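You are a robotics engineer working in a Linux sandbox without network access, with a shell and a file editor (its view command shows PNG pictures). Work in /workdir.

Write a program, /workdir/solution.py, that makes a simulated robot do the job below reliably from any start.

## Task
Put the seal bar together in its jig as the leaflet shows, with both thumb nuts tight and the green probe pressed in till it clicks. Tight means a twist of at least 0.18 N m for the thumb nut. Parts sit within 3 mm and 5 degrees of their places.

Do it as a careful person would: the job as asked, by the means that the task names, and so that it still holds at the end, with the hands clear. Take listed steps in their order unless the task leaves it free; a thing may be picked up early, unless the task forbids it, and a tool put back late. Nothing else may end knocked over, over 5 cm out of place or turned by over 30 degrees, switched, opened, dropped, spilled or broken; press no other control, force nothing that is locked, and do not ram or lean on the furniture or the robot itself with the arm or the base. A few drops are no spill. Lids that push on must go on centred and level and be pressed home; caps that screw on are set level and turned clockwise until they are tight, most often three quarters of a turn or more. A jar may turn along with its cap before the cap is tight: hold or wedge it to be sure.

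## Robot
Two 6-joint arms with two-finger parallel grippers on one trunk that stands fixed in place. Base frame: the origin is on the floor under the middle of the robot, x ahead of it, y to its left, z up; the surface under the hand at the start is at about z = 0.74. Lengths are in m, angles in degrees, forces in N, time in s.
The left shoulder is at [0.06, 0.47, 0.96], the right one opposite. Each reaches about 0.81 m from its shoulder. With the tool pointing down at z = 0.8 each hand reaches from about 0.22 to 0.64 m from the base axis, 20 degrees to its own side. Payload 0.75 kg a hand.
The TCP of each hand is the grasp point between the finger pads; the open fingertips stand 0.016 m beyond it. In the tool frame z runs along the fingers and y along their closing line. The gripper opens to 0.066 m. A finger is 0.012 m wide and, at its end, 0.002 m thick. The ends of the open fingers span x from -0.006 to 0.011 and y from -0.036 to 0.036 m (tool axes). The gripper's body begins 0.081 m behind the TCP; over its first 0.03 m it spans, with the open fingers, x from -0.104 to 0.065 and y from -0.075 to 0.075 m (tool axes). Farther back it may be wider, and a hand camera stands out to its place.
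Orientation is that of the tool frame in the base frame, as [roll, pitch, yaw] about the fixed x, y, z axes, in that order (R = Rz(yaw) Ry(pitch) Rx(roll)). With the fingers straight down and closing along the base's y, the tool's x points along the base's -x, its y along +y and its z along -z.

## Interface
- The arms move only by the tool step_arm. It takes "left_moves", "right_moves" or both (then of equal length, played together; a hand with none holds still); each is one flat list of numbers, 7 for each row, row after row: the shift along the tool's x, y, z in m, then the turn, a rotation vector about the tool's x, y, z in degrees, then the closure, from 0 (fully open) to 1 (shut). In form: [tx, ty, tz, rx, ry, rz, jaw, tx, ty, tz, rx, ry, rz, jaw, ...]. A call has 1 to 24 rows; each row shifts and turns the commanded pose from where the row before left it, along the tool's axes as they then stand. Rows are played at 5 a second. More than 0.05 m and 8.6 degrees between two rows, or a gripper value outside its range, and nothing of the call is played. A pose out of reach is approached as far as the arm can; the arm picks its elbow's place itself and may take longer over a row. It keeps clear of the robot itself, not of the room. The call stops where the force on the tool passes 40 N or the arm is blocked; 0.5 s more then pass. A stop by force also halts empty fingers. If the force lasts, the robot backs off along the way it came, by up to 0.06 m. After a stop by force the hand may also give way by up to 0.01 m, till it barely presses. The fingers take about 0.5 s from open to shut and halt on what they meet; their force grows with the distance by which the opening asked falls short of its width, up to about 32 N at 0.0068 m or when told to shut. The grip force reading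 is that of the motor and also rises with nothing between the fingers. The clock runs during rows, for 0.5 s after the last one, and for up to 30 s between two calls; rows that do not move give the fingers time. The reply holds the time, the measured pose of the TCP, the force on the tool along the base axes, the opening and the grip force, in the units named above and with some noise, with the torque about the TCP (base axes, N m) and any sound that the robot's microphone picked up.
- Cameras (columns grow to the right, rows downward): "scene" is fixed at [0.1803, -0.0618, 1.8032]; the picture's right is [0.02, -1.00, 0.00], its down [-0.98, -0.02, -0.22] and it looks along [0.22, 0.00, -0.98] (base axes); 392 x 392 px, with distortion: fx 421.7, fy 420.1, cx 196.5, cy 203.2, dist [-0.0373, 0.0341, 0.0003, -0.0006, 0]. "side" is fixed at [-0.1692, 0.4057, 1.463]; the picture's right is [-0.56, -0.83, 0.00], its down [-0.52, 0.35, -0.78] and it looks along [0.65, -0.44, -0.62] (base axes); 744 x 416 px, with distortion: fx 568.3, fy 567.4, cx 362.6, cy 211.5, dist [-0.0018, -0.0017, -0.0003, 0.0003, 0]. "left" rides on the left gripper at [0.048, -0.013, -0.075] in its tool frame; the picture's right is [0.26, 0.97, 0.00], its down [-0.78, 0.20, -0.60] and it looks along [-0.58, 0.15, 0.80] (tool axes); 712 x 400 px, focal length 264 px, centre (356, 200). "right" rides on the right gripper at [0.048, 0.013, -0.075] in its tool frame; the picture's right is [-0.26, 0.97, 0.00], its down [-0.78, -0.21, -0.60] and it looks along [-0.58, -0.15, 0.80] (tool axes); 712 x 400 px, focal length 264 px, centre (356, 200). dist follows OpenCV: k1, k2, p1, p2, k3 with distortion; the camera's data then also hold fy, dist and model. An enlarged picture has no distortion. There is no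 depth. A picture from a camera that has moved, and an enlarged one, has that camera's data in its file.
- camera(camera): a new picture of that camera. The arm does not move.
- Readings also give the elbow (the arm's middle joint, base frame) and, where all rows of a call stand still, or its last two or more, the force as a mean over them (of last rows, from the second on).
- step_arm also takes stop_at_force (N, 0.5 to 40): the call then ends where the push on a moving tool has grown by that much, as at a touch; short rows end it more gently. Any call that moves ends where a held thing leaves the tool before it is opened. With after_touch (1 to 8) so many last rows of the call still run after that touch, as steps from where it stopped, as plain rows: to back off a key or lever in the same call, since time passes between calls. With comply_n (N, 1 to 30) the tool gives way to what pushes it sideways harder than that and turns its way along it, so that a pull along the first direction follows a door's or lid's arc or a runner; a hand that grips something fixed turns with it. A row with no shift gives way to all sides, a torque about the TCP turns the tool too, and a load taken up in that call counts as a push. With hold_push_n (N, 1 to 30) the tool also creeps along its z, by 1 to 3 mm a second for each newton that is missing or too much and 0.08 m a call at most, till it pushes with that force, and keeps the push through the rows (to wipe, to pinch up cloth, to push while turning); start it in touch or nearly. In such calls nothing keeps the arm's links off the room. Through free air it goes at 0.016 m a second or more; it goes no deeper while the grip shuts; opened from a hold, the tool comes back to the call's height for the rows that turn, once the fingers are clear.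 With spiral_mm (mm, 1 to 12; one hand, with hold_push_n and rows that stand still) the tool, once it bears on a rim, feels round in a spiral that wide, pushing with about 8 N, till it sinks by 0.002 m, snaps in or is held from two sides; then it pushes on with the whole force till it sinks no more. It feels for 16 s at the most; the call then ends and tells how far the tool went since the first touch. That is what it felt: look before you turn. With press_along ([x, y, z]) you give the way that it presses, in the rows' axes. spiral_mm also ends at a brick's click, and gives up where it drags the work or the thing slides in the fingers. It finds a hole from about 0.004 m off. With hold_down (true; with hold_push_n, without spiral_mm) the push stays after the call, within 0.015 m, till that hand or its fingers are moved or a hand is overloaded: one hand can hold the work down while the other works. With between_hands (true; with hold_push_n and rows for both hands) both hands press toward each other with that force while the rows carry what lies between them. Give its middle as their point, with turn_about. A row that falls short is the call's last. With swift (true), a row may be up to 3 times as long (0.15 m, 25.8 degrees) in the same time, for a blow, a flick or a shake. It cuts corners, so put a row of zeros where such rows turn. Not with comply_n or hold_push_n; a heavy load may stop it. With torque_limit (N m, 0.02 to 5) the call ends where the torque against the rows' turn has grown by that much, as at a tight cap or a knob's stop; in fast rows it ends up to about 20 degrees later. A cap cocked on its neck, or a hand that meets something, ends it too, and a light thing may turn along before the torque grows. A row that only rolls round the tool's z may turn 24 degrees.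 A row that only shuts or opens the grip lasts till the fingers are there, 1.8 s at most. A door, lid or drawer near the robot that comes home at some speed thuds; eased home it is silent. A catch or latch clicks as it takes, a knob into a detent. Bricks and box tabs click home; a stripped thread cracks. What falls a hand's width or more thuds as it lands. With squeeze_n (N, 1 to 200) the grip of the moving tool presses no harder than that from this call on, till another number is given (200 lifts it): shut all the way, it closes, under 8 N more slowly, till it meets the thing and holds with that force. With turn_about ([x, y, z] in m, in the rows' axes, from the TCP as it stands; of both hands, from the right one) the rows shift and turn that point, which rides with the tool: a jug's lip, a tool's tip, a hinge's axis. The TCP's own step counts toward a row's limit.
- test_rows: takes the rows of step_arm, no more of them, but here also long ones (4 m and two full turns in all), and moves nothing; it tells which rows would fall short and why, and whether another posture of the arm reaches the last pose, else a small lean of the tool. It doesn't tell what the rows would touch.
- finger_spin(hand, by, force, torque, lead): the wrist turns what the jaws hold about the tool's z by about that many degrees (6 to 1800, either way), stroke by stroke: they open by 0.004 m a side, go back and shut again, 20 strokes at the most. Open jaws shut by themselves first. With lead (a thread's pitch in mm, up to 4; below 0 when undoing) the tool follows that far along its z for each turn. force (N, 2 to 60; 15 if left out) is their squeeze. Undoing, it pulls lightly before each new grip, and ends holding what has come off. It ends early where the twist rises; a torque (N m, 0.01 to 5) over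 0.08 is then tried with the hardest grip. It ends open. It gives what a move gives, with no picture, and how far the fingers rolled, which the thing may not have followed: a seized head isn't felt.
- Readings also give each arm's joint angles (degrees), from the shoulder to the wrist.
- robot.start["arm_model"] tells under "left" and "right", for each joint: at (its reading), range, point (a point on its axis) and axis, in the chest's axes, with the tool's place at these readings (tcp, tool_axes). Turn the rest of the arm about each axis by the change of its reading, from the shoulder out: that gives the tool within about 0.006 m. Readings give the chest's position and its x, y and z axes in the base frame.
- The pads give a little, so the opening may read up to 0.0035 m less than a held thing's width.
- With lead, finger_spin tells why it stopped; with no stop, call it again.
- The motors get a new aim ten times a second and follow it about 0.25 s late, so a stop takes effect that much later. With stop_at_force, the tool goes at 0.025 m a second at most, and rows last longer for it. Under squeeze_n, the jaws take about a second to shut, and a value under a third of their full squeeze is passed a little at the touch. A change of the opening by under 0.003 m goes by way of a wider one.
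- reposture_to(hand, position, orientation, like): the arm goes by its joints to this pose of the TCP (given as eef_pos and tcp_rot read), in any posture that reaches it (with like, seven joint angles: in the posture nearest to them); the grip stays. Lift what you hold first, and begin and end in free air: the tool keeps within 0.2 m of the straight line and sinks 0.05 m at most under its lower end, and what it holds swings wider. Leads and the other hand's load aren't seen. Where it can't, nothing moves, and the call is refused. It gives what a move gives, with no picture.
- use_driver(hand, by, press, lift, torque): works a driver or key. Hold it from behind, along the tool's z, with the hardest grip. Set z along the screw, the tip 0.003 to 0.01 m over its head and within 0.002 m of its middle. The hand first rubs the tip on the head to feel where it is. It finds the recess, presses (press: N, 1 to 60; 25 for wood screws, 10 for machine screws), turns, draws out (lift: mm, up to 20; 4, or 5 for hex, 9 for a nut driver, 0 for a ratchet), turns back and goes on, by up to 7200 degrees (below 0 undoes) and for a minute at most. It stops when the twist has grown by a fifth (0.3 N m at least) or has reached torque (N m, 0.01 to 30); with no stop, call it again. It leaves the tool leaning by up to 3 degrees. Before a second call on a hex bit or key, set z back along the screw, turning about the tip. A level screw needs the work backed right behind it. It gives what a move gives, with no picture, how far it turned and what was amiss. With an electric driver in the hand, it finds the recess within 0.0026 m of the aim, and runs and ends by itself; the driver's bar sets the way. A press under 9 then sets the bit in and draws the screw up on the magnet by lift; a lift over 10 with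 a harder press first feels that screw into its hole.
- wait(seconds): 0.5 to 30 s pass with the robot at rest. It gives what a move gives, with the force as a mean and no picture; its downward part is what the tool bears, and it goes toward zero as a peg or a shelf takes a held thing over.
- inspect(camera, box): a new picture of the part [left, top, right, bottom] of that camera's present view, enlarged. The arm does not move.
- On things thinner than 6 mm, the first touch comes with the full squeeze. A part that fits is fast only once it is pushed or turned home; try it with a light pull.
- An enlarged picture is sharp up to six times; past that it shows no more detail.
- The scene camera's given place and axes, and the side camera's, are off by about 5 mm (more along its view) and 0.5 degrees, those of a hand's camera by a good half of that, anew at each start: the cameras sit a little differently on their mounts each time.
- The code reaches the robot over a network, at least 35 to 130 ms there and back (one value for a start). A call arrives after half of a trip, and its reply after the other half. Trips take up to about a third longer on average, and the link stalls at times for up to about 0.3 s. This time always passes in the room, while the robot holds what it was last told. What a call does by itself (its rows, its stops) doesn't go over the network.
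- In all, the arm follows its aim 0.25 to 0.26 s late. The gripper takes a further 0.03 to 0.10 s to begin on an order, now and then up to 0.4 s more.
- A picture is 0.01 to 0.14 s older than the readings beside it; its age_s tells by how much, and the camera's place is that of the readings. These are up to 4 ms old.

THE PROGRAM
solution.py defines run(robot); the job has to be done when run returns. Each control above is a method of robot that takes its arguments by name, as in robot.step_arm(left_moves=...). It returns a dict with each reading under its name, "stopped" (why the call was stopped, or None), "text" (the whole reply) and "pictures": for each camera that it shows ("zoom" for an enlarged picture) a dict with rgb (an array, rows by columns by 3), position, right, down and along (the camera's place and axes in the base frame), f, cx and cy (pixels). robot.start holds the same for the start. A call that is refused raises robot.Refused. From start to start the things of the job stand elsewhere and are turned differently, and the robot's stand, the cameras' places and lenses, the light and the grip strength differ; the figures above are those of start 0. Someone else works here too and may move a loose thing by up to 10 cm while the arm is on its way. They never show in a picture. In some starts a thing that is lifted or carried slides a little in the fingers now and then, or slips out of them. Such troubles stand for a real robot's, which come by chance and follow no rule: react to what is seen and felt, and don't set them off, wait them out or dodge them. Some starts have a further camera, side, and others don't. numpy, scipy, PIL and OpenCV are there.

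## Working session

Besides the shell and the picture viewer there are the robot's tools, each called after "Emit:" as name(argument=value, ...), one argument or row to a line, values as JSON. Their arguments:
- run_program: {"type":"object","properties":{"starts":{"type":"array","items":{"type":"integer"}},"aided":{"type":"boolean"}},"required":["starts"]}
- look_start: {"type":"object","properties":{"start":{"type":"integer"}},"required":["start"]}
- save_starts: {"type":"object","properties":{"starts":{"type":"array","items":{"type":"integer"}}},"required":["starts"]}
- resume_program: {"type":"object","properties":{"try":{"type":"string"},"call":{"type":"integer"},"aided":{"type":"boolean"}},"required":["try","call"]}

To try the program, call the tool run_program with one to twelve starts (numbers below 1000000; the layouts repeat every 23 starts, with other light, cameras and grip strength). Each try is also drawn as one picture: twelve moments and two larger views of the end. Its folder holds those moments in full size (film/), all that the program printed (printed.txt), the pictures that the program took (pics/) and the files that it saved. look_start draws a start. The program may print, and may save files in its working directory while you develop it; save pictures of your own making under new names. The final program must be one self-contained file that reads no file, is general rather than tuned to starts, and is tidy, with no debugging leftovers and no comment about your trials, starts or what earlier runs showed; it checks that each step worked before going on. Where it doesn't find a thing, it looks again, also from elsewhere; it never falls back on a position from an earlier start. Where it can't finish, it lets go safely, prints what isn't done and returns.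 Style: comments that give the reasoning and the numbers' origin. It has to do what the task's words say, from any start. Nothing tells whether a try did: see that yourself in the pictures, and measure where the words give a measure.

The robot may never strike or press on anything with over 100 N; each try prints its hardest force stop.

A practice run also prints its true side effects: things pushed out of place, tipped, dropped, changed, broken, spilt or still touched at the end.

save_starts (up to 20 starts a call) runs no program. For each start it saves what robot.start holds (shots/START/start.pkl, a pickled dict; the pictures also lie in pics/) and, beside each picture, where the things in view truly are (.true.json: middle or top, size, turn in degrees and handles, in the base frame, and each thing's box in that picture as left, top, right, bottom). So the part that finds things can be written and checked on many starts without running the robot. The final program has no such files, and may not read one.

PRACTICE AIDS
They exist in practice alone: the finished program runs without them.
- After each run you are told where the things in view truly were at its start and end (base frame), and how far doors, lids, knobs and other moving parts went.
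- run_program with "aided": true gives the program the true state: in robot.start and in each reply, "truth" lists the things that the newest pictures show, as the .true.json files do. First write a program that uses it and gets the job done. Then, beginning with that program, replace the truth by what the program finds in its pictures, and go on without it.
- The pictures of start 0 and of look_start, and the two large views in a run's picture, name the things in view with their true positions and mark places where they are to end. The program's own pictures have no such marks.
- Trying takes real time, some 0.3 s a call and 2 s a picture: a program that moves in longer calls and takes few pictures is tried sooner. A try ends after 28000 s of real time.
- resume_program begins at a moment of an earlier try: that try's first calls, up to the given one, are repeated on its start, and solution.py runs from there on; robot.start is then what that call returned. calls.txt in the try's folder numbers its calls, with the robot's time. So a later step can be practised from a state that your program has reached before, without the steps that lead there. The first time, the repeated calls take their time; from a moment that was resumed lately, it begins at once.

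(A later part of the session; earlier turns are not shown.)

```bash
cd /workdir; cat src/e_bench.py src/f_eyes.py src/g_plan.py
```

```text
# ---------------------------------------------------------------- the bench

# The plan of the bench, in cells of 1 mm: rows along x, columns along y.
CORNER = np.array([0.1, -0.7])
GRID = np.dstack(np.mgrid[:820, :1400]) * MM + CORNER


def cells(points):
    """Row and column of the plan under each point."""
    index = np.clip(np.rint((points[..., :2] - CORNER) / MM), 0, np.array(GRID.shape[:2]) - 1)
    return tuple(np.moveaxis(index.astype(int), -1, 0))


def disc(radius):
    return cv2.getStructuringElement(cv2.MORPH_ELLIPSE, (2 * radius + 1, 2 * radius + 1))


def wider_than(mask, radius):
    """The parts of a mask into which a disc of that radius fits."""
    core = cv2.distanceTransform(mask.astype(np.uint8), cv2.DIST_L2, 5) > radius
    return cv2.distanceTransform((~core).astype(np.uint8), cv2.DIST_L2, 5) <= radius + 1


def plan_view(shots, height):
    """The colours that the pictures show, laid on a level plane so high above the bench."""
    points = np.dstack([GRID[::2, ::2], np.full(GRID[::2, ::2].shape[:2], TABLE + height)])
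    plan = np.full(points.shape[:2], UNSEEN, np.uint8)
    for shot in shots:
        plan = np.where(plan == UNSEEN, shot.plan(points), plan)
    return plan.repeat(2, 0).repeat(2, 1)


def candidates(shape, rest, shots, yaws, count=4):
    """The poses on the bench, the likeliest first, at which the shape's patches lie on their
    colours.  rest is its pose over the point of the bench top that it stands on."""
    points, colour = apply(rest, shape.patches[:, :3]), shape.patches[:, 3].astype(int)
    own = np.flatnonzero(colour != BLUE)
    plan = plan_view(shots, points[own, 2].mean())
    suits = np.stack([cv2.blur(SUITS[c][plan], (3, 3)) for c in range(len(SUITS))])
    # Only where its innermost patch fits, on things much smaller than the leaflet.
    key = own[norm(points[own, :2], axis=1).argmin()]
    likely = (suits[colour[key]] > 0.7) & ~wider_than(plan != BLUE, 75)
    where = GRID[::3, ::3][likely[::3, ::3]]
    if len(where) == 0:
        return []
    scores = np.array([suits[(colour, *cells(where[:, None] + ((points - points[key]) @ rot(EZ, yaw).T)[:, :2]))]
                       .mean(1) for yaw in yaws])
    found = []
    while len(found) < count and scores.max() > 0.62:
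        turn, k = np.unravel_index(scores.argmax(), scores.shape)
        R = rot(EZ, yaws[turn])
        found.append(frame(np.r_[where[k] - (R @ points[key])[:2], TABLE], R) @ rest)
        scores[:, norm(where - where[k], axis=1) < 20 * MM] = 0
    return found


class Relief:
    """How high things stand on the bench, for keeping the hand and its load clear of them."""

    def __init__(self, heights):
        self.heights, self.grown = heights, {}

    def plus(self, solids):
        heights = self.heights.copy()
        for solid in solids:
            (top, left), (bottom, right) = np.transpose(cells(np.array([solid.corners.min(0), solid.corners.max(0)])))
            area = np.s_[top:bottom + 1, left:right + 1]
            roofs = solid.planes[solid.planes[:, 2] > 0.02]
            z = (-(GRID[area] @ roofs[:, :2].T + roofs[:, 3]) / roofs[:, 2]).min(-1)
            inside = solid.distance(np.dstack([GRID[area], z])) < 0.5 * MM
            heights[area] = np.where(inside, np.maximum(z, heights[area]), heights[area])
        return Relief(heights)

    def clearance(self, poses, points, radius):
        """For each pose, how high its lowest point is over whatever lies within radius mm of it."""
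        if radius not in self.grown:
            self.grown[radius] = cv2.dilate(self.heights, disc(radius))
        placed = points @ poses[..., :3, :3].swapaxes(-1, -2) + poses[..., None, :3, 3]
        return (placed[..., 2] - self.grown[radius][cells(placed)]).min(-1)


def relief(shots, bar, known):
    """The relief of all but the known solids, and the free part of the bench.  What is not
    blue stands on the bench, and its width tells its height: the plate's thin rest is 10 mm
    high, the probe's stand 45 mm, and the leaflet and the bin behind the bar are walls."""
    plan, eye = plan_view(shots, 0), shots[0].pose[:3, 3]
    explained = np.zeros_like(plan)
    for solid in known:
        rays = solid.corners - eye
        shadow = np.vstack([eye + rays * (TABLE - eye[2]) / rays[:, 2:], solid.corners])
        cv2.fillConvexPoly(explained, cv2.convexHull(np.transpose(cells(shadow)[::-1]).astype(np.int32)), 1)
    other = np.isin(plan, (BRASS, BROWN, GREEN, LIGHT)) & (GRID[..., 0] > 0.21) & (cv2.dilate(explained, disc(4)) == 0)
    heights = np.full(plan.shape, TABLE, np.float32)
    heights[wider_than(other, 3.2)] = TABLE + 11 * MM
    heights[wider_than(other, 11.5)] = TABLE + 48 * MM
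    heights[wider_than(other & (GRID[..., 0] > bar[0, 3]), 35)] = TABLE + 0.27
    # The floor is blue too, so only what lies near the bar counts as free bench.
    near = (abs(GRID - bar[:2, 3]) < (0.21, 0.42)).all(-1)
    free = near & ~wider_than(plan != BLUE, 3.2) & (explained == 0)
    return Relief(heights).plus([DECK]), free


# ---------------------------------------------------------------- the cameras

class Eyes:
    """The scene camera and the hands' cameras, all tied to the bar."""

    def __init__(self, robot, arms):
        self.robot, self.arms, self.start = robot, arms, robot.start["pictures"]
        self.scene_pose = camera_pose(self.start["scene"])
        self.tint = {}

    def pose(self, camera):
        arm = self.arms.get(camera)
        return arm.pose @ arm.mount if arm else self.scene_pose

    def shot(self, camera, box=None):
        """A new picture of the whole view or of a part; enlarging takes out the distortion."""
        rows, columns = self.start[camera]["rgb"].shape[:2]
        box = [0, 0, columns, rows] if box is None else [float(b) for b in box]
        picture = self.robot.inspect(camera=camera, box=box)["pictures"]["zoom"]
        if camera not in self.tint:
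            self.tint[camera] = bench_tint(picture["rgb"])
        pose = self.pose(camera)
        if camera in self.arms:
            pose = self.arms[camera].camera_at(camera_pose(picture))
        screens = [s for arm in self.arms.values() for s in arm.solids(whole=arm.name != camera)]
        return Shot(picture, pose, self.tint[camera], screens)

    def close_up(self, camera, points, margin=10 * MM):
        """A picture enlarged, up to six times, to the points and a margin round them."""
        view = self.start[camera]
        size = np.array(view["rgb"].shape[1::-1])
        local = apply(inv(self.pose(camera)), points)
        local = local[local[:, 2] > 0.02]
        if len(local) == 0:
            return self.shot(camera)
        uv = view["f"] * local[:, :2] / local[:, 2:] + [view["cx"], view["cy"]]
        border = view["f"] * margin / local[:, 2].mean()
        low, high = np.clip(uv.min(0) - border, 0, size), np.clip(uv.max(0) + border, 0, size)
        half = size * max(1 / 6, ((high - low) / size).max()) / 2
        middle = np.clip((low + high) / 2, half, size - half)
        return self.shot(camera, np.r_[middle - half, middle + half])

    def overview(self):
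        """The scene camera's view in four quarters."""
        size = np.array(self.start["scene"]["rgb"].shape[1::-1])
        return [self.shot("scene", np.r_[corner, corner + 0.52 * size])
                for corner in 0.48 * size * np.array([[0, 0], [0, 1], [1, 0], [1, 1]])]

    def find_bar(self):
        """The bar's pose; the scene camera's is corrected to agree with it."""
        for guess in candidates(BAR, frame(), self.overview(), range(0, 360, 4), 2):
            shot = self.close_up("scene", apply(guess, BAR.patches[:, :3]))
            bar = locate(BAR, guess, [shot], spread((5, 5, 0.01), (0.01, 0.01, 3))).pose
            fit = locate(BAR, bar, [shot], spread(5, 0.5), self.scene_pose[:3, 3])
            if fit.share > 0.45:
                self.scene_pose = bar @ inv(fit.pose) @ self.scene_pose
                return bar
        raise Trouble("the seal bar is not in view")

    def find_fingertips(self, arm):
        """Measure how the hand's camera sits against the fingers.  The known opening gives the scale."""
        arm.grip(0.04, 4)
        tips = fingertips(arm.gap)
        shot = self.close_up(arm.name, apply(arm.pose, tips.edges[:, :3]), 6 * MM)
        shot.pose, shot.screens = arm.mount, []
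        fit = max((match_edges(tips, frame((x * MM, y * MM, 0)), frame(), [shot], spread(3, 0.1), np.zeros(3), [],
                               (3, 2, 1.5, 1, 0.7, 0.5, 0.3)) for x in (-4, 0, 4) for y in (-4, 0, 4)),
                  key=lambda fit: fit.found)
        if fit.share > 0.75:
            arm.mount = inv(fit.pose) @ arm.mount
        arm.grip(WIDEST)
        return fit.share > 0.75

    def sight(self, arm, stack, bar, load=(), detail=None):
        """Let the hand's camera tell from the bar where the hand truly is.  Returns its pictures,
        tied to the bar: one of the whole and one of the detail; none if it can't make the bar out."""
        shots = [self.close_up(arm.name, apply(bar, BAR.patches[:, :3]), 4 * arm.pose_doubt()[:3].max() + 5 * MM)]
        shots += [] if detail is None else [self.close_up(arm.name, detail, 20 * MM)]
        hand = arm.pose
        fit = locate(stack, bar, shots, 1.3 * arm.pose_doubt(), hand[:3, 3], load)
        if fit.share < 0.45 or fit.found < 80:
            return []
        for shot in shots:
            shot.pose = bar @ inv(fit.pose) @ shot.pose
        arm.learn(bar @ inv(fit.pose) @ hand, fit.cov)
        return shots

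    def lookout(self, arm, shape, pose, stack, bar, ground):
        """The pose from which a hand's camera sees the bar well and adds most to what the scene
        camera sees of a part over it, keeping well clear of the other arm."""
        other = [s for a in self.arms.values() if a is not arm for s in a.solids()]
        solids, load, prior = stack.solids_at(bar), shape.solids_at(pose), np.diag(spread(1.5, 1.5) ** -2)
        known = prior + 0.3 * View(self.start["scene"], self.scene_pose, other).information(shape, pose, solids)
        point = 0.6 * pose[:3, 3] + 0.4 * apply(bar, [0, 0, 0.02])
        azimuth = heading(point - shoulder(arm.side))
        poses = np.array([arm.looking_at(point, azimuth + aside, tilt, roll, distance) for aside, tilt, roll, distance
                          in product(range(-75, 76, 15), (15, 30, 45), (-40, 0, 40), (0.25, 0.3, 0.35))])
        poses = poses[arm.room(arm.joints_for(poses)) > 5]
        poses = poses[ground.clearance(poses, skin(fingers(WIDEST) + GRIPPER, 15), 25) > 30 * MM]
        if len(poses) == 0:
            raise Trouble("there is no room to look from")
        lever = np.r_[1, 1, 1, [np.ptp(shape.edges[:, :3], axis=0).max() / 3] * 3]

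        def doubt(T):
            view = View(self.start[arm.name], T @ arm.mount, other + [s.at(T) for s in fingers(WIDEST)])
            cov = inv(known + view.information(shape, pose, solids)) + inv(prior + view.information(stack, bar, load))
            return np.diag(cov) @ lever ** 2 * (0.2 + norm(view.pose[:3, 3] - point))
        return min(np.random.default_rng(0).permutation(poses)[:70], key=doubt)


# ---------------------------------------------------------------- how to hold things

class Kind:
    """A kind of part.  It is pinched across its x, and seats are its places in the bar's frame."""

    def __init__(self, name, shape, width, rest, yaws, seats, above, turns, grips, costs, shallower=0, fall=0, proud=0):
        self.name, self.shape, self.width = name, shape, width * MM
        self.yaws = yaws                        # the ways it may point on the bench
        self.rest = frame(rest * MM * EZ)       # as it lies on the bench
        self.seats = [frame(np.array(seat[:3]) * MM, rot(EX, seat[3])) for seat in seats]
        self.above = above * MM                 # over its seat by this much, it touches nothing
        self.turns = frame(R=np.array(turns))   # those that leave it looking the same
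        self.shallower = shallower * MM         # how much higher it may be pinched
        self.fall = fall * MM                   # from how high it may be let go
        self.proud = proud * MM                 # how high it stands till it is turned or pressed home
        self.skin = skin(shape.solids, 6)
        body = np.array([apply(grip, BODY) for grip in grips])
        apart = np.min([solid.distance(body).min(1) for solid in shape.solids], axis=0) > 4 * MM
        self.grips, self.costs = np.array(grips)[apart], np.array(costs)[apart]


def pinches(places, height, lowest, leans, rolls, off_centre):
    """Poses of the tool in a part's frame, and their costs.  The tool leans about the closing
    line and aims at (0, place, height); the lower corner of a fingertip gets down to lowest."""
    grips, costs = [], []
    for place, lean, roll in product(places, leans, rolls):
        R = rot(EX, lean) @ leaning(90, 0, roll)
        beyond = (height - lowest - 5 * abs(np.sin(rad(lean)))) / np.cos(rad(lean))
        grips.append(frame((np.array([0, place, height]) + R[:, 2] * (beyond - 16)) * MM, R))
        costs.append(off_centre * abs(place) + (lean / 25) ** 2)
    return grips, costs


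BODY = skin(GRIPPER, 12)
LEANS, HALF_TURN = range(-56, 57, 4), [np.eye(3), rot(EZ, 180)]
# The fingers cannot follow a heater into its groove, so it rolls the last millimetres by itself.
HEATER = Kind("heater", make_heater(), 12.5, 7.3, range(0, 360, 3), [(x, -13.9, BAR_TOP, 0) for x in (GROOVE_X, -GROOVE_X)], 12,
              [rot(EY, a) for a in range(0, 360, 6)], *pinches(range(-30, 46, 10), 0, -4, LEANS, (0, 180), 0.15), fall=9)
CLAMP = Kind("clamp", make_slab(16, LIGHT), 54, 0, range(0, 180, 3), [(0, 0, BAR_TOP, 0)], STUD_TOP - BAR_TOP,
             HALF_TURN, *pinches(range(-48, 49, 6), 10, 2, LEANS, (0,), 0.4), shallower=7, fall=10)
PLATE = Kind("plate", make_slab(10, BROWN), 54, 0, range(0, 180, 3), [(0, 0, CLAMP_TOP, 0)], STUD_TOP - CLAMP_TOP,
             HALF_TURN, *pinches(range(-48, 49, 6), 7, 1.5, LEANS, (0,), 0.2), shallower=2.5, fall=4)
NUT = Kind("nut", make_nut(), 27.3, 0, [0], [(0, y, PLATE_TOP, 0) for y in (STUD_Y, -STUD_Y)], STUD_TOP - PLATE_TOP,
           [rot(EZ, a) for a in range(0, 360, 10)], *pinches((0,), 13, 4, LEANS, (0,), 0), shallower=5, proud=6)
# The probe lies down but goes in upright, so the tool leans toward its tip both times.
PROBE = Kind("probe", make_probe(), 18, 9, range(0, 360, 6), [(0, 0, PLATE_TOP + 19, 90)], 33,
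             [rot(EY, a) for a in range(0, 360, 10)], *pinches((2,), 0, -6.5, LEANS, (0, 180), 0), shallower=5.7, proud=14)


def hand_room(poses, opening, ground):
    """For poses of the hand: by how much it must be raised for the fingers to clear the
    ground, and a mark for the room that the whole hand then has (minus infinity: too little)."""
    points = skin(fingers(opening), 5)
    raised = np.maximum(0, 0.9 * MM - ground.clearance(poses, points, 1))
    poses = shifted(poses, np.outer(raised, EZ))
    mark = 4 * (ground.clearance(poses, points, 5) > 0) + np.clip(ground.clearance(poses, BODY, 12) / MM, -10, 16) / 3
    return raised, np.where(ground.clearance(poses, BODY, 5) > 3 * MM, mark, -np.inf)


def rate(arm, kind, grips, pose, ground, opening, give, heights=(0, 0.03)):
    """For each grip of a part at this pose: the mark of the best way to hold it so, and the
    tool's pose then.  The tool may stay higher by give, and must reach the two heights above it."""
    tools = pose @ kind.turns @ grips[:, None]
    marks = np.full(tools.shape[:2], -np.inf)
    fit = (tools[..., 2, 2] < -0.2) & (abs(tools[..., 2, 1]) < (0.7 if kind is HEATER else 0.35))
    if fit.any():
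        room = np.minimum(*(arm.room(arm.joints_for(shifted(tools[fit], up * EZ))) for up in heights))
        fit[fit], room = room > 0, room[room > 0]
    if fit.any():
        raised, mark = hand_room(tools[fit], opening, ground)
        # One finger lower than the other, or the hand held higher, makes the grip less sure.
        mark += 2.5 * np.sqrt(np.minimum(room, 14)) - 12 * abs(tools[fit][:, 2, 1]) - raised / MM
        marks[fit] = np.where(raised <= give, mark, -np.inf)
        tools[fit] = shifted(tools[fit], np.outer(raised, EZ))
    return marks.max(1), tools[np.arange(len(tools)), marks.argmax(1)]


def rate_place(arm, kind, grips, target, ground):
    return rate(arm, kind, grips, target, ground, kind.width + 5 * MM, kind.fall, (kind.fall, kind.above + 5 * MM))


class Move:
    """One arm taking a part from the tool pose pick, with the fingers so far open, to a target."""

    def __init__(self, mark, arm, pick, opening, target):
        self.mark, self.arm, self.pick, self.opening, self.target = mark, arm, pick, opening, target


def plan_move(arms, kind, pose, target, ground):
    """The best move of a part to the target in one grip, or None."""
    moves = []
    for arm in arms:
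        there = rate_place(arm, kind, kind.grips, target, ground)[0] - kind.costs
        good = np.argsort(-there)[:min(120, np.isfinite(there).sum())]
        for spare, cost in ((12, 0), (6, 5)) if len(good) else ():
            opening = min(WIDEST, kind.width + spare * MM)
            here, picks = rate(arm, kind, kind.grips[good], pose, ground, opening, kind.shallower)
            marks = here + there[good] - cost
            if np.isfinite(marks.max()):
                moves.append(Move(marks.max(), arm, picks[marks.argmax()], opening, target))
    return max(moves, key=lambda move: move.mark, default=None)


def can_take(arms, kind, pose, ground):
    opening = min(WIDEST, kind.width + 6 * MM)
    return any(np.isfinite(rate(arm, kind, kind.grips, pose, ground, opening, kind.shallower)[0].max()) for arm in arms)


def spots(kind, free, seat):
    """Poses on free parts of the bench; first those in front of the bar, where both arms reach."""
    room = cv2.distanceTransform(free.astype(np.uint8), cv2.DIST_L2, 5) * MM
    found = []
    for (x, y), yaw in product(GRID[::30, ::30][room[::30, ::30] > 0.03], [a for a in kind.yaws if a % 30 == 0]):
        T = frame((x, y, TABLE), rot(EZ, yaw)) @ kind.rest
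        if room[cells(apply(T, kind.skin))].min() > 20 * MM:
            found.append(T)
    return sorted(found, key=lambda T: norm(T[:2, 3] - (min(0.4, seat[0, 3] - 0.12), 0.5 * seat[1, 3])))


def plan_detour(arms, kind, pose, seat, ground, free):
    """A move to a place on the bench from which some arm can bring the part to its seat."""
    found = []
    for spot in spots(kind, free, seat)[:250] if can_take(arms, kind, pose, ground) else ():
        first = plan_move(arms, kind, pose, spot, ground)
        second = first and plan_move(arms, kind, spot, seat, ground)
        if second:
            found.append((first.mark + second.mark, first))
            if len(found) == 6:
                break
    return max(found, key=lambda f: f[0])[1] if found else None


def plan_stroke(arms, seat, ground):
    """The arm and the tool's poses for the longest clockwise stroke round a nut on this seat.
    Few studs can be reached from straight above, so the leaning hand swings round the stud."""
    turns, strokes = frame(seat[:3, 3], spin(EZ, rad(np.arange(360, -360, -4)))), []
    for arm, grip, cost in ((arm, *pair) for arm in arms for pair in zip(*pinches((0,), 15, 6, LEANS, (0,), 0))):
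        tools = turns @ grip
        fit = np.minimum(*(arm.room(arm.joints_for(shifted(tools, up * EZ))) for up in (0, 0.02))) > 2
        fit[fit] = ground.clearance(tools[fit], BODY, 12) > 8 * MM
        ends = np.flatnonzero(np.diff(np.r_[0, fit, 0])).reshape(-1, 2)
        strokes += [(min(last - first, 46) - cost, arm, tools[first:last][:46]) for first, last in ends if last - first > 6]
    if not strokes:
        raise Trouble("no hand can turn it")
    return max(strokes, key=lambda stroke: stroke[0])[1:]


def plan_press(arms, point, ground):
    """The arm and the most upright pose that put the lower corner of the shut fingertips on a point."""
    leaned = [rot(EX, lean) @ leaning(90, 0) for lean in LEANS]
    leaned = np.array([frame(R=R) @ frame(np.array([np.clip(40 * R[2, 0], -4, 4), 0, -16]) * MM) for R in leaned])
    tools = (frame(point, spin(EZ, rad(np.arange(0, 360, 10)))) @ leaned[:, None]).reshape(-1, 4, 4)
    marks = np.clip(ground.clearance(tools, BODY, 12) / MM, 0, 40) / 8 - 40 * tools[:, 2, 2]
    presses = []
    for arm in arms:
        # To press hard, the soft arm must aim some 40 mm below what it touches.
        room = np.minimum(*(arm.room(arm.joints_for(shifted(tools, up * EZ))) for up in (-0.04, 0.03)))
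        presses += [(mark, arm, tool) for mark, tool in zip((marks + np.minimum(room, 10))[room > 0], tools[room > 0])]
    if not presses:
        raise Trouble("no hand can press it")
    return max(presses, key=lambda press: press[0])[1:]
```

```bash
cd /workdir; cat src/b_vision.py src/dbg.py src/r0.py build.sh res.sh show.py lib.py ed.py
```

```text
# ---------------------------------------------------------------- seeing

BLUE, BRASS, BROWN, GREEN, LIGHT, DARK, UNSEEN, ANY = range(8)
# How well a pixel's colour (column) suits the one expected (row).  Steel takes any colour
# but the bench's, and a dark pixel may be a shadow or the robot.
SUITS = np.eye(8, dtype=np.float32)
SUITS[:, UNSEEN], SUITS[:DARK, DARK], SUITS[ANY, BRASS:UNSEEN] = 0.6, 0.3, 1


class Shape:
    """What a rigid thing looks like: edges to measure it by, patches of colour to find
    it by, and convex bodies that hide things and must not be hit.  Built in mm."""

    def __init__(self):
        # An edge point: place, tangent, direction into its face, that face's normal, colour.
        self.edges = np.zeros((0, 13))
        self.patches = np.zeros((0, 4))         # place, colour
        self.tubes = []                         # their outline depends on the view
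        self.solids = []

    def _add_edges(self, points, tangent, inward, normal, colour):
        columns = np.broadcast_arrays(points * MM, tangent, inward, normal)
        self.edges = np.vstack([self.edges, np.c_[np.hstack(columns), [colour] * len(points)]])

    def line(self, a, b, inward, normal, colour, step=3):
        a, b = np.array(a, float), np.array(b, float)
        n = max(3, int(norm(b - a) / step))
        self._add_edges(np.linspace(a, b, n + 2)[1:-1], unit(b - a), inward, normal, colour)

    def block(self, x, y, z, colour, faces="xyz"):
        """A box with the rims of its faces across the named axes."""
        limits = (x, y, z)
        self.solids.append(box(*limits))
        for i in map("xyz".index, faces):
            for side in (0, 1):
                for j in {0, 1, 2} - {i}:
                    for end in (0, 1):
                        a = np.zeros(3)
                        a[i], a[j] = limits[i][side], limits[j][end]
                        along = np.eye(3)[3 - i - j]
                        self.line(a + along * limits[3 - i - j][0], a + along * limits[3 - i - j][1],
                                  np.eye(3)[j] * (1 - 2 * end), np.eye(3)[i] * (2 * side - 1), colour)

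    def circle(self, centre, normal, radius, colour, hole=False):
        out = ring(normal, int(np.clip(5 * radius, 16, 48)))
        self._add_edges(centre + radius * out, np.cross(normal, out), out if hole else -out,
                        normal, colour)

    def tube(self, a, b, radius, colour, ends=(True, True)):
        """A cylinder, with the rims of those ends that have a sharp one."""
        a, b = np.array(a, float), np.array(b, float)
        axis = unit(b - a)
        self.tubes.append((a * MM, b * MM, radius * MM, colour))
        self.solids.append(Solid(np.vstack([e + radius * ring(axis, 12) for e in (a, b)]) * MM))
        out = ring(axis, int(np.clip(5 * radius, 16, 48)))
        for centre, normal, sharp in zip((a, b), (-axis, axis), ends):
            if sharp:
                self.circle(centre, normal, radius, colour)
                self._add_edges(centre + radius * out, np.cross(axis, out), -normal, out, colour)

    def patch(self, xs, ys, zs, colour):
        grid = np.stack(np.meshgrid(xs, ys, zs), -1).reshape(-1, 3) * MM
        self.patches = np.vstack([self.patches, np.c_[grid, [colour] * len(grid)]])

    def plus(self, other, T):
        """This shape together with another that stands at T in its frame."""
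        both, R = Shape(), T[:3, :3]
        e, p = other.edges, other.patches
        both.edges = np.vstack([self.edges, np.c_[apply(T, e[:, :3]), e[:, 3:6] @ R.T,
                                                  e[:, 6:9] @ R.T, e[:, 9:12] @ R.T, e[:, 12]]])
        both.patches = np.vstack([self.patches, np.c_[apply(T, p[:, :3]), p[:, 3]]])
        both.tubes = self.tubes + [(apply(T, a), apply(T, b), r, c) for a, b, r, c in other.tubes]
        both.solids = self.solids + other.solids_at(T)
        return both

    def solids_at(self, T):
        return [s.at(T) for s in self.solids]

    def outline(self, eye):
        """The edge points that face the eye: place, tangent, inward direction, colour."""
        e = self.edges
        e = e[(unit(eye - e[:, :3]) * e[:, 9:12]).sum(1) > 0.12]
        found = [e[:, [0, 1, 2, 3, 4, 5, 6, 7, 8, 12]]]
        for a, b, radius, colour in self.tubes:
            axis = unit(b - a)
            across = eye - a - axis * ((eye - a) @ axis)
            sine = radius / norm(across)
            if sine < 0.9:
                n = int(np.clip(norm(b - a) / MM, 6, 40))
                for side in (-1, 1):
                    out = sine * unit(across) + side * np.sqrt(1 - sine ** 2) * np.cross(axis, unit(across))
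                    points = np.linspace(a, b, n + 2)[1:-1] + radius * out
                    found.append(np.c_[points, np.tile(np.r_[axis, -out, colour], (n, 1))])
        return np.vstack(found)


def tints(rgb):
    """Logarithmic lightness, red against blue, and green against both: light of another
    strength or cast only adds a constant to each."""
    r, g, b = np.moveaxis(np.log(cv2.GaussianBlur(rgb, (0, 0), 0.7) + 8), 2, 0)
    return np.stack([(r + g + b) / 3, r - b, g - (r + b) / 2], -1)


def bench_tint(rgb):
    t = tints(rgb.astype(np.float32)).reshape(-1, 3)
    return np.median(t[(t[:, 1] < -0.25) & (t[:, 0] > np.log(50))], axis=0)


def camera_pose(picture):
    axes = np.array([picture["right"], picture["down"], picture["along"]]).T
    return frame(picture["position"], Rotation.from_matrix(axes).as_matrix())


class View:
    """The geometry of a picture without distortion.  Screens are the solids of the robot
    that may be in the way."""

    def __init__(self, picture, pose, screens):
        self.f = picture["f"]
        self.centre = np.array([picture["cx"], picture["cy"]]) - 0.5
        self.size = np.array(picture["rgb"].shape[1::-1])
        self.pose = pose
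        self.screens = [solid.at(inv(pose)) for solid in screens]

    def pixels(self, points):
        """Where points show, and how far ahead of the camera they are."""
        c = apply(inv(self.pose), points)
        return self.centre + self.f * c[..., :2] / np.maximum(c[..., 2:], 1e-3), c[..., 2]

    def covers(self, uv, border=4):
        return ((uv > border) & (uv < self.size - 1 - border)).all(-1)

    def sees(self, points, solids):
        uv, depth = self.pixels(points)
        seen = self.covers(uv) & (depth > 0.02)
        for solid in solids:
            seen[seen] = ~solid.hides(self.pose[:3, 3], points[seen])
        local = apply(inv(self.pose), points)
        for solid in self.screens:
            seen[seen] = ~solid.hides(np.zeros(3), local[seen], 0.7 * MM)
        return seen

    def motion(self, points, centre):
        """Where points show, and how those pixels move with a twist about the centre."""
        uv, depth = self.pixels(points)
        pull = np.dstack([np.tile(np.eye(2), (len(uv), 1, 1)), (self.centre - uv) / self.f])
        pull = (self.f / depth)[:, None, None] * pull @ self.pose[:3, :3].T
        return uv, np.dstack([pull, np.cross((points - centre)[:, None], pull)])

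    def outline(self, shape, T, solids):
        """The shape's edge points in view, their normals in the picture and the colours inside."""
        e = shape.outline(apply(inv(T), self.pose[:3, 3]))
        e = e[self.sees(apply(T, e[:, :3]), solids + shape.solids_at(T))]
        points = apply(T, e[:, :3])
        uv, _ = self.pixels(points)
        tangent, inward = (self.pixels(apply(T, e[:, :3] + 1e-4 * e[:, k:k + 3]))[0] - uv for k in (3, 6))
        normal = unit(tangent[:, ::-1] * [1, -1] + 1e-12)
        return points, normal * np.where((normal * inward).sum(1) < 0, -1, 1)[:, None], e[:, 9].astype(int)

    def information(self, shape, T, solids):
        """What the visible edges would tell of a shape's pose if each were measured to 1 mm."""
        points, normal, _ = self.outline(shape, T, solids)
        J = (normal[..., None] * self.motion(points, T[:3, 3])[1]).sum(1) * self.pixels(points)[1][:, None] / self.f
        return J.T @ J / MM ** 2


class Shot(View):
    """A view with its picture."""

    def __init__(self, picture, pose, tint, screens=()):
        super().__init__(picture, pose, screens)
        self.rgb = picture["rgb"].astype(np.float32)
        # Against the bench's blue, grey things are 0.5 redder, brass and the plate 1.3;
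        # brass is 0.25 greener than the plate, and the probe 0.5.
        light, red, green = np.moveaxis(tints(self.rgb) - tint, 2, 0)
        self.colours = np.where(light > -0.1, LIGHT, DARK).astype(np.uint8)
        self.colours[(red < 0.22) & (light > -0.7)] = BLUE
        self.colours[red > 0.85] = BROWN
        self.colours[(red > 0.8) & (green > 0.11)] = BRASS
        self.colours[(red < 0.7) & (green > 0.28)] = GREEN

    def plan(self, points):
        """The colour behind each of many points, with the robot blanked out."""
        v, u = np.mgrid[2:self.size[1]:4, 2:self.size[0]:4]
        rays = np.c_[(np.c_[u.ravel(), v.ravel()] - self.centre) / self.f, np.ones(u.size)]
        hidden = np.zeros(u.size, np.uint8)
        for solid in self.screens:
            hidden |= solid.hides(np.zeros(3), 2 * rays, MM)
        hidden = cv2.resize(cv2.dilate(hidden.reshape(u.shape), None), self.colours.shape[::-1])
        uv, depth = self.pixels(points)
        uv[depth < 0.02] = -1
        return cv2.remap(np.where(hidden, UNSEEN, self.colours).astype(np.uint8), uv.astype(np.float32), None,
                         cv2.INTER_NEAREST, borderValue=UNSEEN)

    def colour_at(self, uv):
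        u, v = np.moveaxis(np.clip(np.rint(uv), 0, self.size - 1).astype(int), -1, 0)
        return self.colours[v, u]

    @cached_property
    def evidence(self):
        """Pictures of how well each pixel suits each colour, and then of how near it is to an
        edge whose normal has each of 12 directions.  Beyond the border all is undecided."""
        smooth = cv2.GaussianBlur(self.rgb, (0, 0), 1.2)
        du, dv = (cv2.Sobel(smooth, -1, *order, scale=0.25) for order in ((1, 0), (0, 1)))
        doubled = ((du + 1j * dv) ** 2).sum(2)
        slope = 10 * np.sqrt(doubled)
        edges = cv2.Canny(slope.real.astype(np.int16), slope.imag.astype(np.int16), 60, 110, L2gradient=True) > 0
        angle = np.angle(slope, deg=True)
        layers = [cv2.GaussianBlur(row[self.colours], (0, 0), 2) for row in SUITS]
        for direction in range(0, 180, 15):
            elsewhere = ~(edges & (abs(wrap(angle - direction, 180)) < 20))
            layers.append(1 / (1 + cv2.distanceTransform(elsewhere.astype(np.uint8), cv2.DIST_L2, 3) ** 1.5 / 6))
        return np.pad(np.array(layers)[:, 1:-1, 1:-1], ((0, 0), (1, 1), (1, 1)), constant_values=0.4)

    def edge_offsets(self, uv, normal, colour, reach):
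        """How far along normal (which points into the face) the best edge lies from each
        pixel, and whether there is one with the face's colour on its inner side."""
        steps = np.arange(-reach - 2, reach + 3)
        path = uv[:, None] + steps[:, None] * normal[:, None]
        along = normal[:, None, ::-1] * [1.5, -1.5]
        profile = sum(cv2.remap(self.rgb, (path + k * along).astype(np.float32), None, cv2.INTER_LINEAR,
                                borderMode=cv2.BORDER_REPLICATE) for k in (-1, 0, 1)) / 3
        slope = norm(profile[:, 2:] - profile[:, :-2], axis=2)
        before, mid, after = slope[:, :-2], slope[:, 1:-1], slope[:, 2:]
        inner = self.colour_at(path[:, 2:-2] + 2.5 * normal[:, None])
        fits = (inner == colour[:, None]) | (colour[:, None] == ANY)
        peak = (mid > before) & (mid >= after) & (mid > 9) & fits
        score = peak * np.sqrt(mid) * np.exp(-0.5 * (steps[2:-2] / (0.6 * reach)) ** 2)
        i, k = np.arange(len(uv)), score.argmax(1)
        bend = np.minimum(before[i, k] - 2 * mid[i, k] + after[i, k], -1e-6)
        return steps[2:-2][k] + 0.5 * (before[i, k] - after[i, k]) / bend, peak[i, k]


def spread(shift, turn):
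    """Standard deviations of a pose from mm and degrees, each one number or three."""
    return np.r_[np.ones(3) * shift * MM, rad(np.ones(3) * turn)]


def search(shape, T, shots, sigma, pivot, solids, rng):
    """The pose near T at which the shape's edges and colours agree best with the pictures,
    by differential evolution: a local fit would lock on to the nearest of many parallel edges."""
    views = []
    for shot in shots:
        points, normal, colour = shot.outline(shape, T, solids)
        patches = np.c_[apply(T, shape.patches[:, :3]), shape.patches[:, 3]]
        patches = patches[shot.sees(patches[:, :3], solids + shape.solids_at(T))]
        direction = np.rint(deg(np.arctan2(normal[:, 1], normal[:, 0])) / 15) % 12
        marks = np.vstack([rng.permutation(np.c_[points, len(SUITS) + direction])[:120], rng.permutation(patches)[:60]])
        uv, J = shot.motion(marks[:, :3], pivot)
        views.append((shot, marks[:, 3].astype(int), (uv + 0.5).T.astype(np.float32), (J * sigma).transpose(1, 2, 0)))

    def score(x):
        total = -0.5 * (x ** 2).sum(1)
        for shot, layer, uv, J in views:
            u, v = (np.clip(uv[k] + x @ J[k], 0, shot.size[k] - 1).astype(int) for k in (0, 1))
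            total += 0.8 * shot.evidence[layer, v, u].sum(1)
        return total

    x = 1.3 * rng.standard_normal((3000, 6))
    x = x[np.argsort(-score(x))[:120]]
    scores = score(x)
    for _ in range(70):
        a, b = rng.integers(len(x), size=(2, len(x)))
        leaders = x[rng.choice(np.argsort(-scores)[:25], len(x))]
        trial = x + rng.uniform(0.2, 0.9, (len(x), 1)) * (leaders - x + x[a] - x[b])
        new = score(trial)
        x[new > scores], scores = trial[new > scores], np.maximum(new, scores)
    return twist(x[scores.argmax()] * sigma, pivot) @ T


class Fit:
    """A measured pose; share is the part of the expected edge points that were found."""

    def __init__(self, pose, found, share, cov):
        self.pose, self.found, self.share, self.cov = pose, found, share, cov


def match_edges(shape, T, prior, shots, sigma, pivot, solids, reaches):
    """Least squares on the distances between the shape's edges and the pictures', which
    are sought again within each of the reaches (mm).  The prior pose holds what the
    edges leave open."""
    for reach in reaches:
        x = offset(frame(pivot), T @ inv(prior) @ frame(pivot))
        centre = pivot + x[:3]
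        rows, expected = [], 0
        for shot in shots:
            points, normal, colour = shot.outline(shape, T, solids)
            if len(points):
                uv, J = shot.motion(points, centre)
                scale = MM * shot.f / shot.pixels(points)[1]
                pixels = int(np.clip(round(reach * np.median(scale)), 2, 30))
                miss, ok = shot.edge_offsets(uv, normal, colour, pixels)
                noise = np.hypot(0.3, 0.1 * scale)
                rows.append(np.c_[(normal[..., None] * J).sum(1), miss, noise, np.maximum(noise, pixels / 4)][ok])
                expected += len(points)
        if not rows:
            return Fit(prior, 0, 0, np.diag(sigma ** 2))
        rows = np.vstack(rows)
        J, (miss, noise, width), step = rows[:, :6], rows[:, 6:].T, np.zeros(6)
        for narrowing in (3, 2, 1, 1):
            # Neighbouring points share their errors, so four count as one.
            weight = 0.25 / noise ** 2 / (1 + ((miss - J @ step) / (narrowing * width)) ** 2) ** 2
            information = J.T @ (J * weight[:, None]) + np.diag(sigma ** -2)
            step = np.linalg.solve(information, J.T @ (weight * miss) - x / sigma ** 2)
        T = twist(step, centre) @ T
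    found = int((abs(miss - J @ step) < 2 * noise).sum())
    return Fit(T, found, found / expected, np.linalg.inv(information))


def locate(shape, T, shots, sigma, pivot=None, solids=()):
    """Measure a shape that is expected at T, give or take sigma about the pivot."""
    pivot, solids, rng = T[:3, 3] if pivot is None else pivot, list(solids), np.random.default_rng(0)
    fits = []
    while len(fits) < 2 or len(fits) < 5 and max(fit.share for fit in fits) < 0.7:
        start = search(shape, T, shots, sigma, pivot, solids, rng) if fits else T
        fits.append(match_edges(shape, start, T, shots, sigma, pivot, solids, (2, 1.5, 1, 0.7, 0.5, 0.5)))
    return max(fits, key=lambda fit: fit.found)

# ---- development only
import pickle, time as _time
def show(A, B): return (offset(A, B) * [1e3, 1e3, 1e3, 57.3, 57.3, 57.3]).round(1)
_LOG = []
import builtins as _b
_OUT = open('dbg.txt', 'w')
def dprint(*a): _b.print(*a, file=_OUT); _OUT.flush()
def print(*a): _b.print(*a); dprint('##', *a)
_shot0 = Eyes.shot
def _shot(self, camera, box=None):
    s = _shot0(self, camera, box); s.index = len(_LOG); s.camera = camera
    _LOG.append(dict(camera=camera, pose=s.pose.copy(), tint=self.tint[camera], screens=[(x.corners, x.planes) for x in s.screens], fits=[],
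                     arms={n: (a.pose, a.q, a.gap, a.mount, a.errors) for n, a in self.arms.items()}))
    return s
Eyes.shot = _shot
_locate0 = locate
def _name(shape):
    if len(shape.edges) > len(BAR.edges): return 'BAR'
    for k, v in globals().items():
        if v is shape or getattr(v, 'shape', None) is shape: return k
    return '?'
def locate(shape, T, shots, sigma, pivot=None, solids=()):
    f = _locate0(shape, T, shots, sigma, pivot, solids)
    o = offset(T, f.pose)
    dprint('   fit', _name(shape), [(s.camera, s.index) for s in shots], f.found, round(f.share, 2), 'moved', (o[:3] * 1e3).round(1), deg(o[3:]).round(1),
          'sd', (np.sqrt(np.diag(f.cov)) * [1e3, 1e3, 1e3, 57, 57, 57]).round(1))
    for s in shots: _LOG[s.index]['fits'].append(dict(name=_name(shape), T0=T, T=f.pose, sigma=sigma, pivot=pivot, pose=s.pose.copy(), share=f.share, group=[x.index for x in shots],
                                                      solids=[(x.corners, x.planes) for x in solids]))
    return f
_CALLS = []
_play0 = Arm.play
def _play(self, aims, **k):
    q0 = self.q; r = _play0(self, aims, **k)
    _CALLS.append(dict(name=self.name, q0=q0, aim=self.aim, q=self.q, edges=np.array([self.lead(self.q,-np.ones(6)),self.lead(self.q,np.ones(6))]), pose=self.pose, n=len(aims), text=self.reply['text'], stopped=r))
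    if r: dprint('   STOP', self.name, r)
    odd = [l for l in self.reply['text'].split('\n') if not l.startswith(('left', 'right', 'chest', 'clock'))]
    if odd: dprint('   REPLY', self.reply['clock'], odd)
    return r
Arm.play = _play
np.set_printoptions(suppress=True, linewidth=200, precision=4)
import io, zlib, base64
def _shared(): return {k: v for k, v in globals().items() if isinstance(v, (Kind, Shape))}
class _Counted:
    def __init__(s, robot, n=0): s._r, s.n, s.start = robot, n, robot.start; s.Refused = robot.Refused
    def __getattr__(s, k):
        f = getattr(s._r, k)
        def g(**a): s.n += 1; return f(**a)
        return g
def checkpoint(job, label, extra=None):
    ids = {id(v): k for k, v in _shared().items()}; robot = job.eyes.robot; ids[id(robot)] = 'robot'
    class P(pickle.Pickler):
        def persistent_id(s, o):
            if id(o) in ids: return ids[id(o)]
            if isinstance(o, type) and globals().get(o.__name__) is o and o.__name__ in ('Job', 'Arm', 'Eyes', 'Relief', 'Part', 'Shape', 'Solid', 'Move', 'Load'): return o.__name__
            if isinstance(o, np.ndarray) and o.dtype == np.uint8 and o.ndim == 3: return 'rgb%d,%d' % o.shape[:2]
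    job.bench.grown = {}
    f = io.BytesIO(); P(f).dump((job, extra, robot.n)); open('cp_%s_%d.bin' % (label, robot.n), 'wb').write(zlib.compress(f.getvalue()))
    dprint('CHECKPOINT', label, robot.n, 'clock', max(a.reply['clock'] for a in job.arms))
def restore(robot):
    class U(pickle.Unpickler):
        def persistent_load(s, k): return robot if k == 'robot' else np.zeros((*eval(k[3:]), 3), np.uint8) if k.startswith('rgb') else globals()[k]
    job, extra, robot.n = U(io.BytesIO(zlib.decompress(base64.b64decode(STATE)))).load()
    return job, extra
_run0 = run
def run(robot):
    robot = _Counted(robot)
    try: _run0(robot)
    except Exception:
        import traceback; print(traceback.format_exc()[-400:])
    finally: pickle.dump((_LOG, _CALLS), open('log.pkl', 'wb'))

def run(robot):
    job, x = restore(robot)
    job.work(job.done)
#!/bin/bash
# build.sh [extra files]: core modules + extras -> solution.py
cd /workdir; cat src/a_geo.py src/b_vision.py src/c_shapes.py src/d_arm.py src/e_bench.py src/f_eyes.py src/g_plan.py src/h_job.py $(for f in "$@"; do echo src/$f.py; done) > solution.py; python3 -c "exec(open('/workdir/solution.py').read())"
#!/bin/bash
# res.sh CHECKPOINT.bin experiment : build a solution.py that resumes from a checkpoint
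cd /workdir; echo "STATE='$(base64 -w0 $1)'" > src/state.py; ./build.sh state $2 dbg
from lib import *
import sys
r=Run(sys.argv[1]); mont([r.show(int(i),len(sys.argv[2])>1) for i in sys.argv[4:]],'v/a.png',int(sys.argv[2][0]),float(sys.argv[3]))
from dev import *
for f in ('a_geo','b_vision','c_shapes','d_arm','e_bench','f_eyes','g_plan','h_job'):
    if os.path.exists(f'/workdir/src/{f}.py'): exec(open(f'/workdir/src/{f}.py').read())
def campose(p): return frame(p['position'],M(p).T)
def overlay(shot,items,solids=(),im=None,col=(255,0,0)):
    im=shot.rgb.astype(np.uint8).copy() if im is None else im
    for shape,T in items:
        e=shape.outline(apply(inv(T),shot.pose[:3,3])); P=apply(T,e[:,:3]); P=P[shot.sees(P,list(solids)+shape.solids_at(T))]
        for u in shot.pixels(P)[0]: cv2.circle(im,tuple(np.round(u*16).astype(int)),13,col,-1,cv2.LINE_AA,4)
    return im
def wire(shot,solids,im=None,col=(0,255,0)):
    im=shot.rgb.astype(np.uint8).copy() if im is None else im
    for s in solids:
        uv,z=shot.pixels(s.corners)
        if (z>.005).all(): cv2.polylines(im,[cv2.convexHull(np.clip(uv,-5000,5000).round().astype(np.int32))],True,col,1,cv2.LINE_AA)
    return im
def mount(s):
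    R=np.array([[-.2542*s,.9672,0],[-.7766,-.2032*s,-.5963],[-.5764,-.1527*s,.8028]]);u,_,vt=np.linalg.svd(R)
    return frame([.0489-.0035,.0121*s,-.0744],(u@vt).T)
def shape_of(n):
    v=globals()[n]; return getattr(v,'shape',v)
class Run:
    def __init__(s,d):
        d='runs/'+d
        s.d=d; s.log,s.calls=pickle.load(open(d+'/log.pkl','rb')); s.files=sorted(glob.glob(d+'/pics/*_zoom.png'),key=lambda f:int(os.path.basename(f).split('_')[0]))[-len(s.log):]
    def shot(s,i,pose=None):
        l=s.log[i]; x=Shot(load(s.files[i]),l['pose'] if pose is None else pose,l['tint']); x.screens=[Solid(*c) for c in l['screens']]; return x
    def show(s,i,screens=False):
        l=s.log[i]; x=s.shot(i); im=x.rgb.astype(np.uint8).copy()
        for f in l['fits']:
            x.pose=f['pose']
            if f['name']!='?': im=overlay(x,[(shape_of(f['name']),f['T'])],[Solid(*c) for c in f['solids']],im)
        if screens: im=wire(x,[c.at(x.pose) for c in x.screens],im)
        cv2.putText(im,str(i),(3,14),0,.5,(255,255,0)); return im
def sub(fn,a,b,cnt=1):
    fn='/workdir/src/'+fn+'.py'; s=open(fn).read(); assert a in s,(fn,a); open(fn,'w').write(s.replace(a,b,cnt))
def cut(fn,a,b,new):
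    fn='/workdir/src/'+fn+'.py'; s=open(fn).read(); i=s.index(a); j=s.index(b,i+1) if b else len(s); open(fn,'w').write(s[:i]+new+s[j:])
```

```bash
cd /workdir; ls runs/ | tr '\n' ' '; ls runs/022_start11; grep -v "fit \|sink\|push\|SURVEY" runs/022_start11/dbg.txt | tail -40; cat runs/022_start11/printed.txt | tail -20
```

```text
002_start0 003_start0 004_start16 005_start16 006_start0 006_start11 006_start16 007_start0 007_start1 007_start16 008_start0 008_start1 008_start16 009_start1 009_start16 010_start1 011_start0 011_start1 011_start2 011_start3 011_start4 011_start5 011_start6 011_start7 011_start8 011_start9 012_start10 012_start11 012_start12 012_start13 012_start14 012_start15 012_start16 012_start17 012_start18 012_start19 013_start11 013_start16 013_start6 014_start11 014_start16 014_start6 015_start11 015_start16 015_start6 016_start1 016_start11 016_start16 016_start6 017_start1 018_start1 019_start1 020_start1 021_start1 022_start0 022_start10 022_start11 022_start19 022_start3 022_start6 calls.txt
cp_clamp_over_417.bin
cp_heater_over_152.bin
cp_heater_over_260.bin
cp_heater_over_349.bin
cp_nut_over_572.bin
cp_nut_over_815.bin
cp_plate_over_496.bin
cp_step0_0.bin
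cp_step1_62.bin
cp_step2_114.bin
cp_step3_212.bin
cp_step4_374.bin
cp_step5_451.bin
cp_step6_516.bin
cp_step7_601.bin
cp_step8_767.bin
cp_step9_841.bin
cp_trouble_856.bin
cp_trouble_870.bin
cp_trouble_884.bin
cp_trouble_898.bin
cp_trouble_912.bin
cp_trouble_926.bin
dbg.txt
film
film.png
log.pkl
pics
printed.txt
solution.py
   stroke 4.8 0.15 0.0267 [ 0.3 -0.4 -1.2 -0.2 -0.4  0.9] False
   stroke 5.19 0.07 0.0263 [ 0.3  0.2 -0.6 -0.  -0.3  1.4] False
   stroke 5.58 0.15 0.0267 [ 0.  -1.  -0.  -0.5 -0.4  0.9] False
   stroke 5.96 0.2 0.0268 [ 0.2  0.1 -0.6 -0.3 -0.5  1.3] False
   STOP left stopped in row 15 (left hand): the torque grew by the amount asked; the commanded pose is now the measured one
   REPLY 1286.8 ['stopped in row 15 (left hand): the torque grew by the amount asked; the commanded pose is now the measured one']
   stroke 6.11 -0.06 0.0259 [-6.7 -0.5  0.3 -0.7  0.4 84.7] True
   twist [0.12 0.09 0.14 0.12 0.1  0.11 0.04 0.09 0.1  0.1 ] [0.36 0.29 0.18 0.18 0.28 0.42]
HOME nut [ 0.1  0.8 -0.4 -0.5  0.1 -0. ] 0.7
CHECKPOINT step8 767 clock 1334.3
MOVE nut right 36 direct [  52.   43.   91.  -36.   31. -115.] [-0.0034 -0.0006  0.0207  1.    ]
   at pick [ 0.6  0.5  2.7  0.  -0.5  0.2] 4.9
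   gap 0.027 held [-7.1804  0.3709 22.4435]
   place mark [18.5707] raised 0.0
   over [ 1.   0.4 23.3 -0.1  0.8 -0. ]
   over [-1.  -0.3 17.8  0.2 -0.5 -0. ]
CHECKPOINT nut_over 815 clock 1403.0
   before release [-0.4  1.   4.9  0.5 -1.6  0. ]
SEATED nut [-0.3  0.1 -0.1  0.6  0.1  0. ] 0.62
CHECKPOINT step9 841 clock 1430.4
STROKE right 128 [[35.0, 66.0, 34.0, 29.0, 71.0, -80.0], [55.0, 66.0, 34.0, -42.0, 71.0, 82.0]]
   stroke 0.34 0.11 0.0251 [-1.2  1.5  3.4 -0.4  0.6  1.5] False
## While tightening a nut: the fingers missed the nut
CHECKPOINT trouble 856 clock 1482.2
STROKE right 128 [[35.0, 66.0, 34.0, 30.0, 71.0, -80.0], [55.0, 66.0, 35.0, -42.0, 70.0, 82.0]]
## While tightening a nut: the fingers missed the nut
CHECKPOINT trouble 870 clock 1518.7
STROKE right 128 [[35.0, 66.0, 34.0, 30.0, 71.0, -80.0], [55.0, 66.0, 35.0, -42.0, 70.0, 82.0]]
## While tightening a nut: the fingers missed the nut
CHECKPOINT trouble 884 clock 1554.8
STROKE right 128 [[35.0, 66.0, 34.0, 30.0, 71.0, -80.0], [55.0, 65.0, 35.0, -42.0, 70.0, 82.0]]
## While tightening a nut: the fingers missed the nut
CHECKPOINT trouble 898 clock 1590.4
STROKE right 128 [[35.0, 66.0, 35.0, 30.0, 71.0, -80.0], [55.0, 65.0, 35.0, -42.0, 70.0, 82.0]]
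## While tightening a nut: the fingers missed the nut
CHECKPOINT trouble 912 clock 1626.4
STROKE right 128 [[35.0, 66.0, 35.0, 30.0, 71.0, -80.0], [55.0, 65.0, 36.0, -42.0, 70.0, 82.0]]
## While tightening a nut: the fingers missed the nut
CHECKPOINT trouble 926 clock 1662.7
## Not done: tightening a nut, fitting a probe, pressing the probe in
While tightening a nut: the fingers missed the nut
While tightening a nut: the fingers missed the nut
While tightening a nut: the fingers missed the nut
While tightening a nut: the fingers missed the nut
While tightening a nut: the fingers missed the nut
While tightening a nut: the fingers missed the nut
Not done: tightening a nut, fitting a probe, pressing the probe in
```

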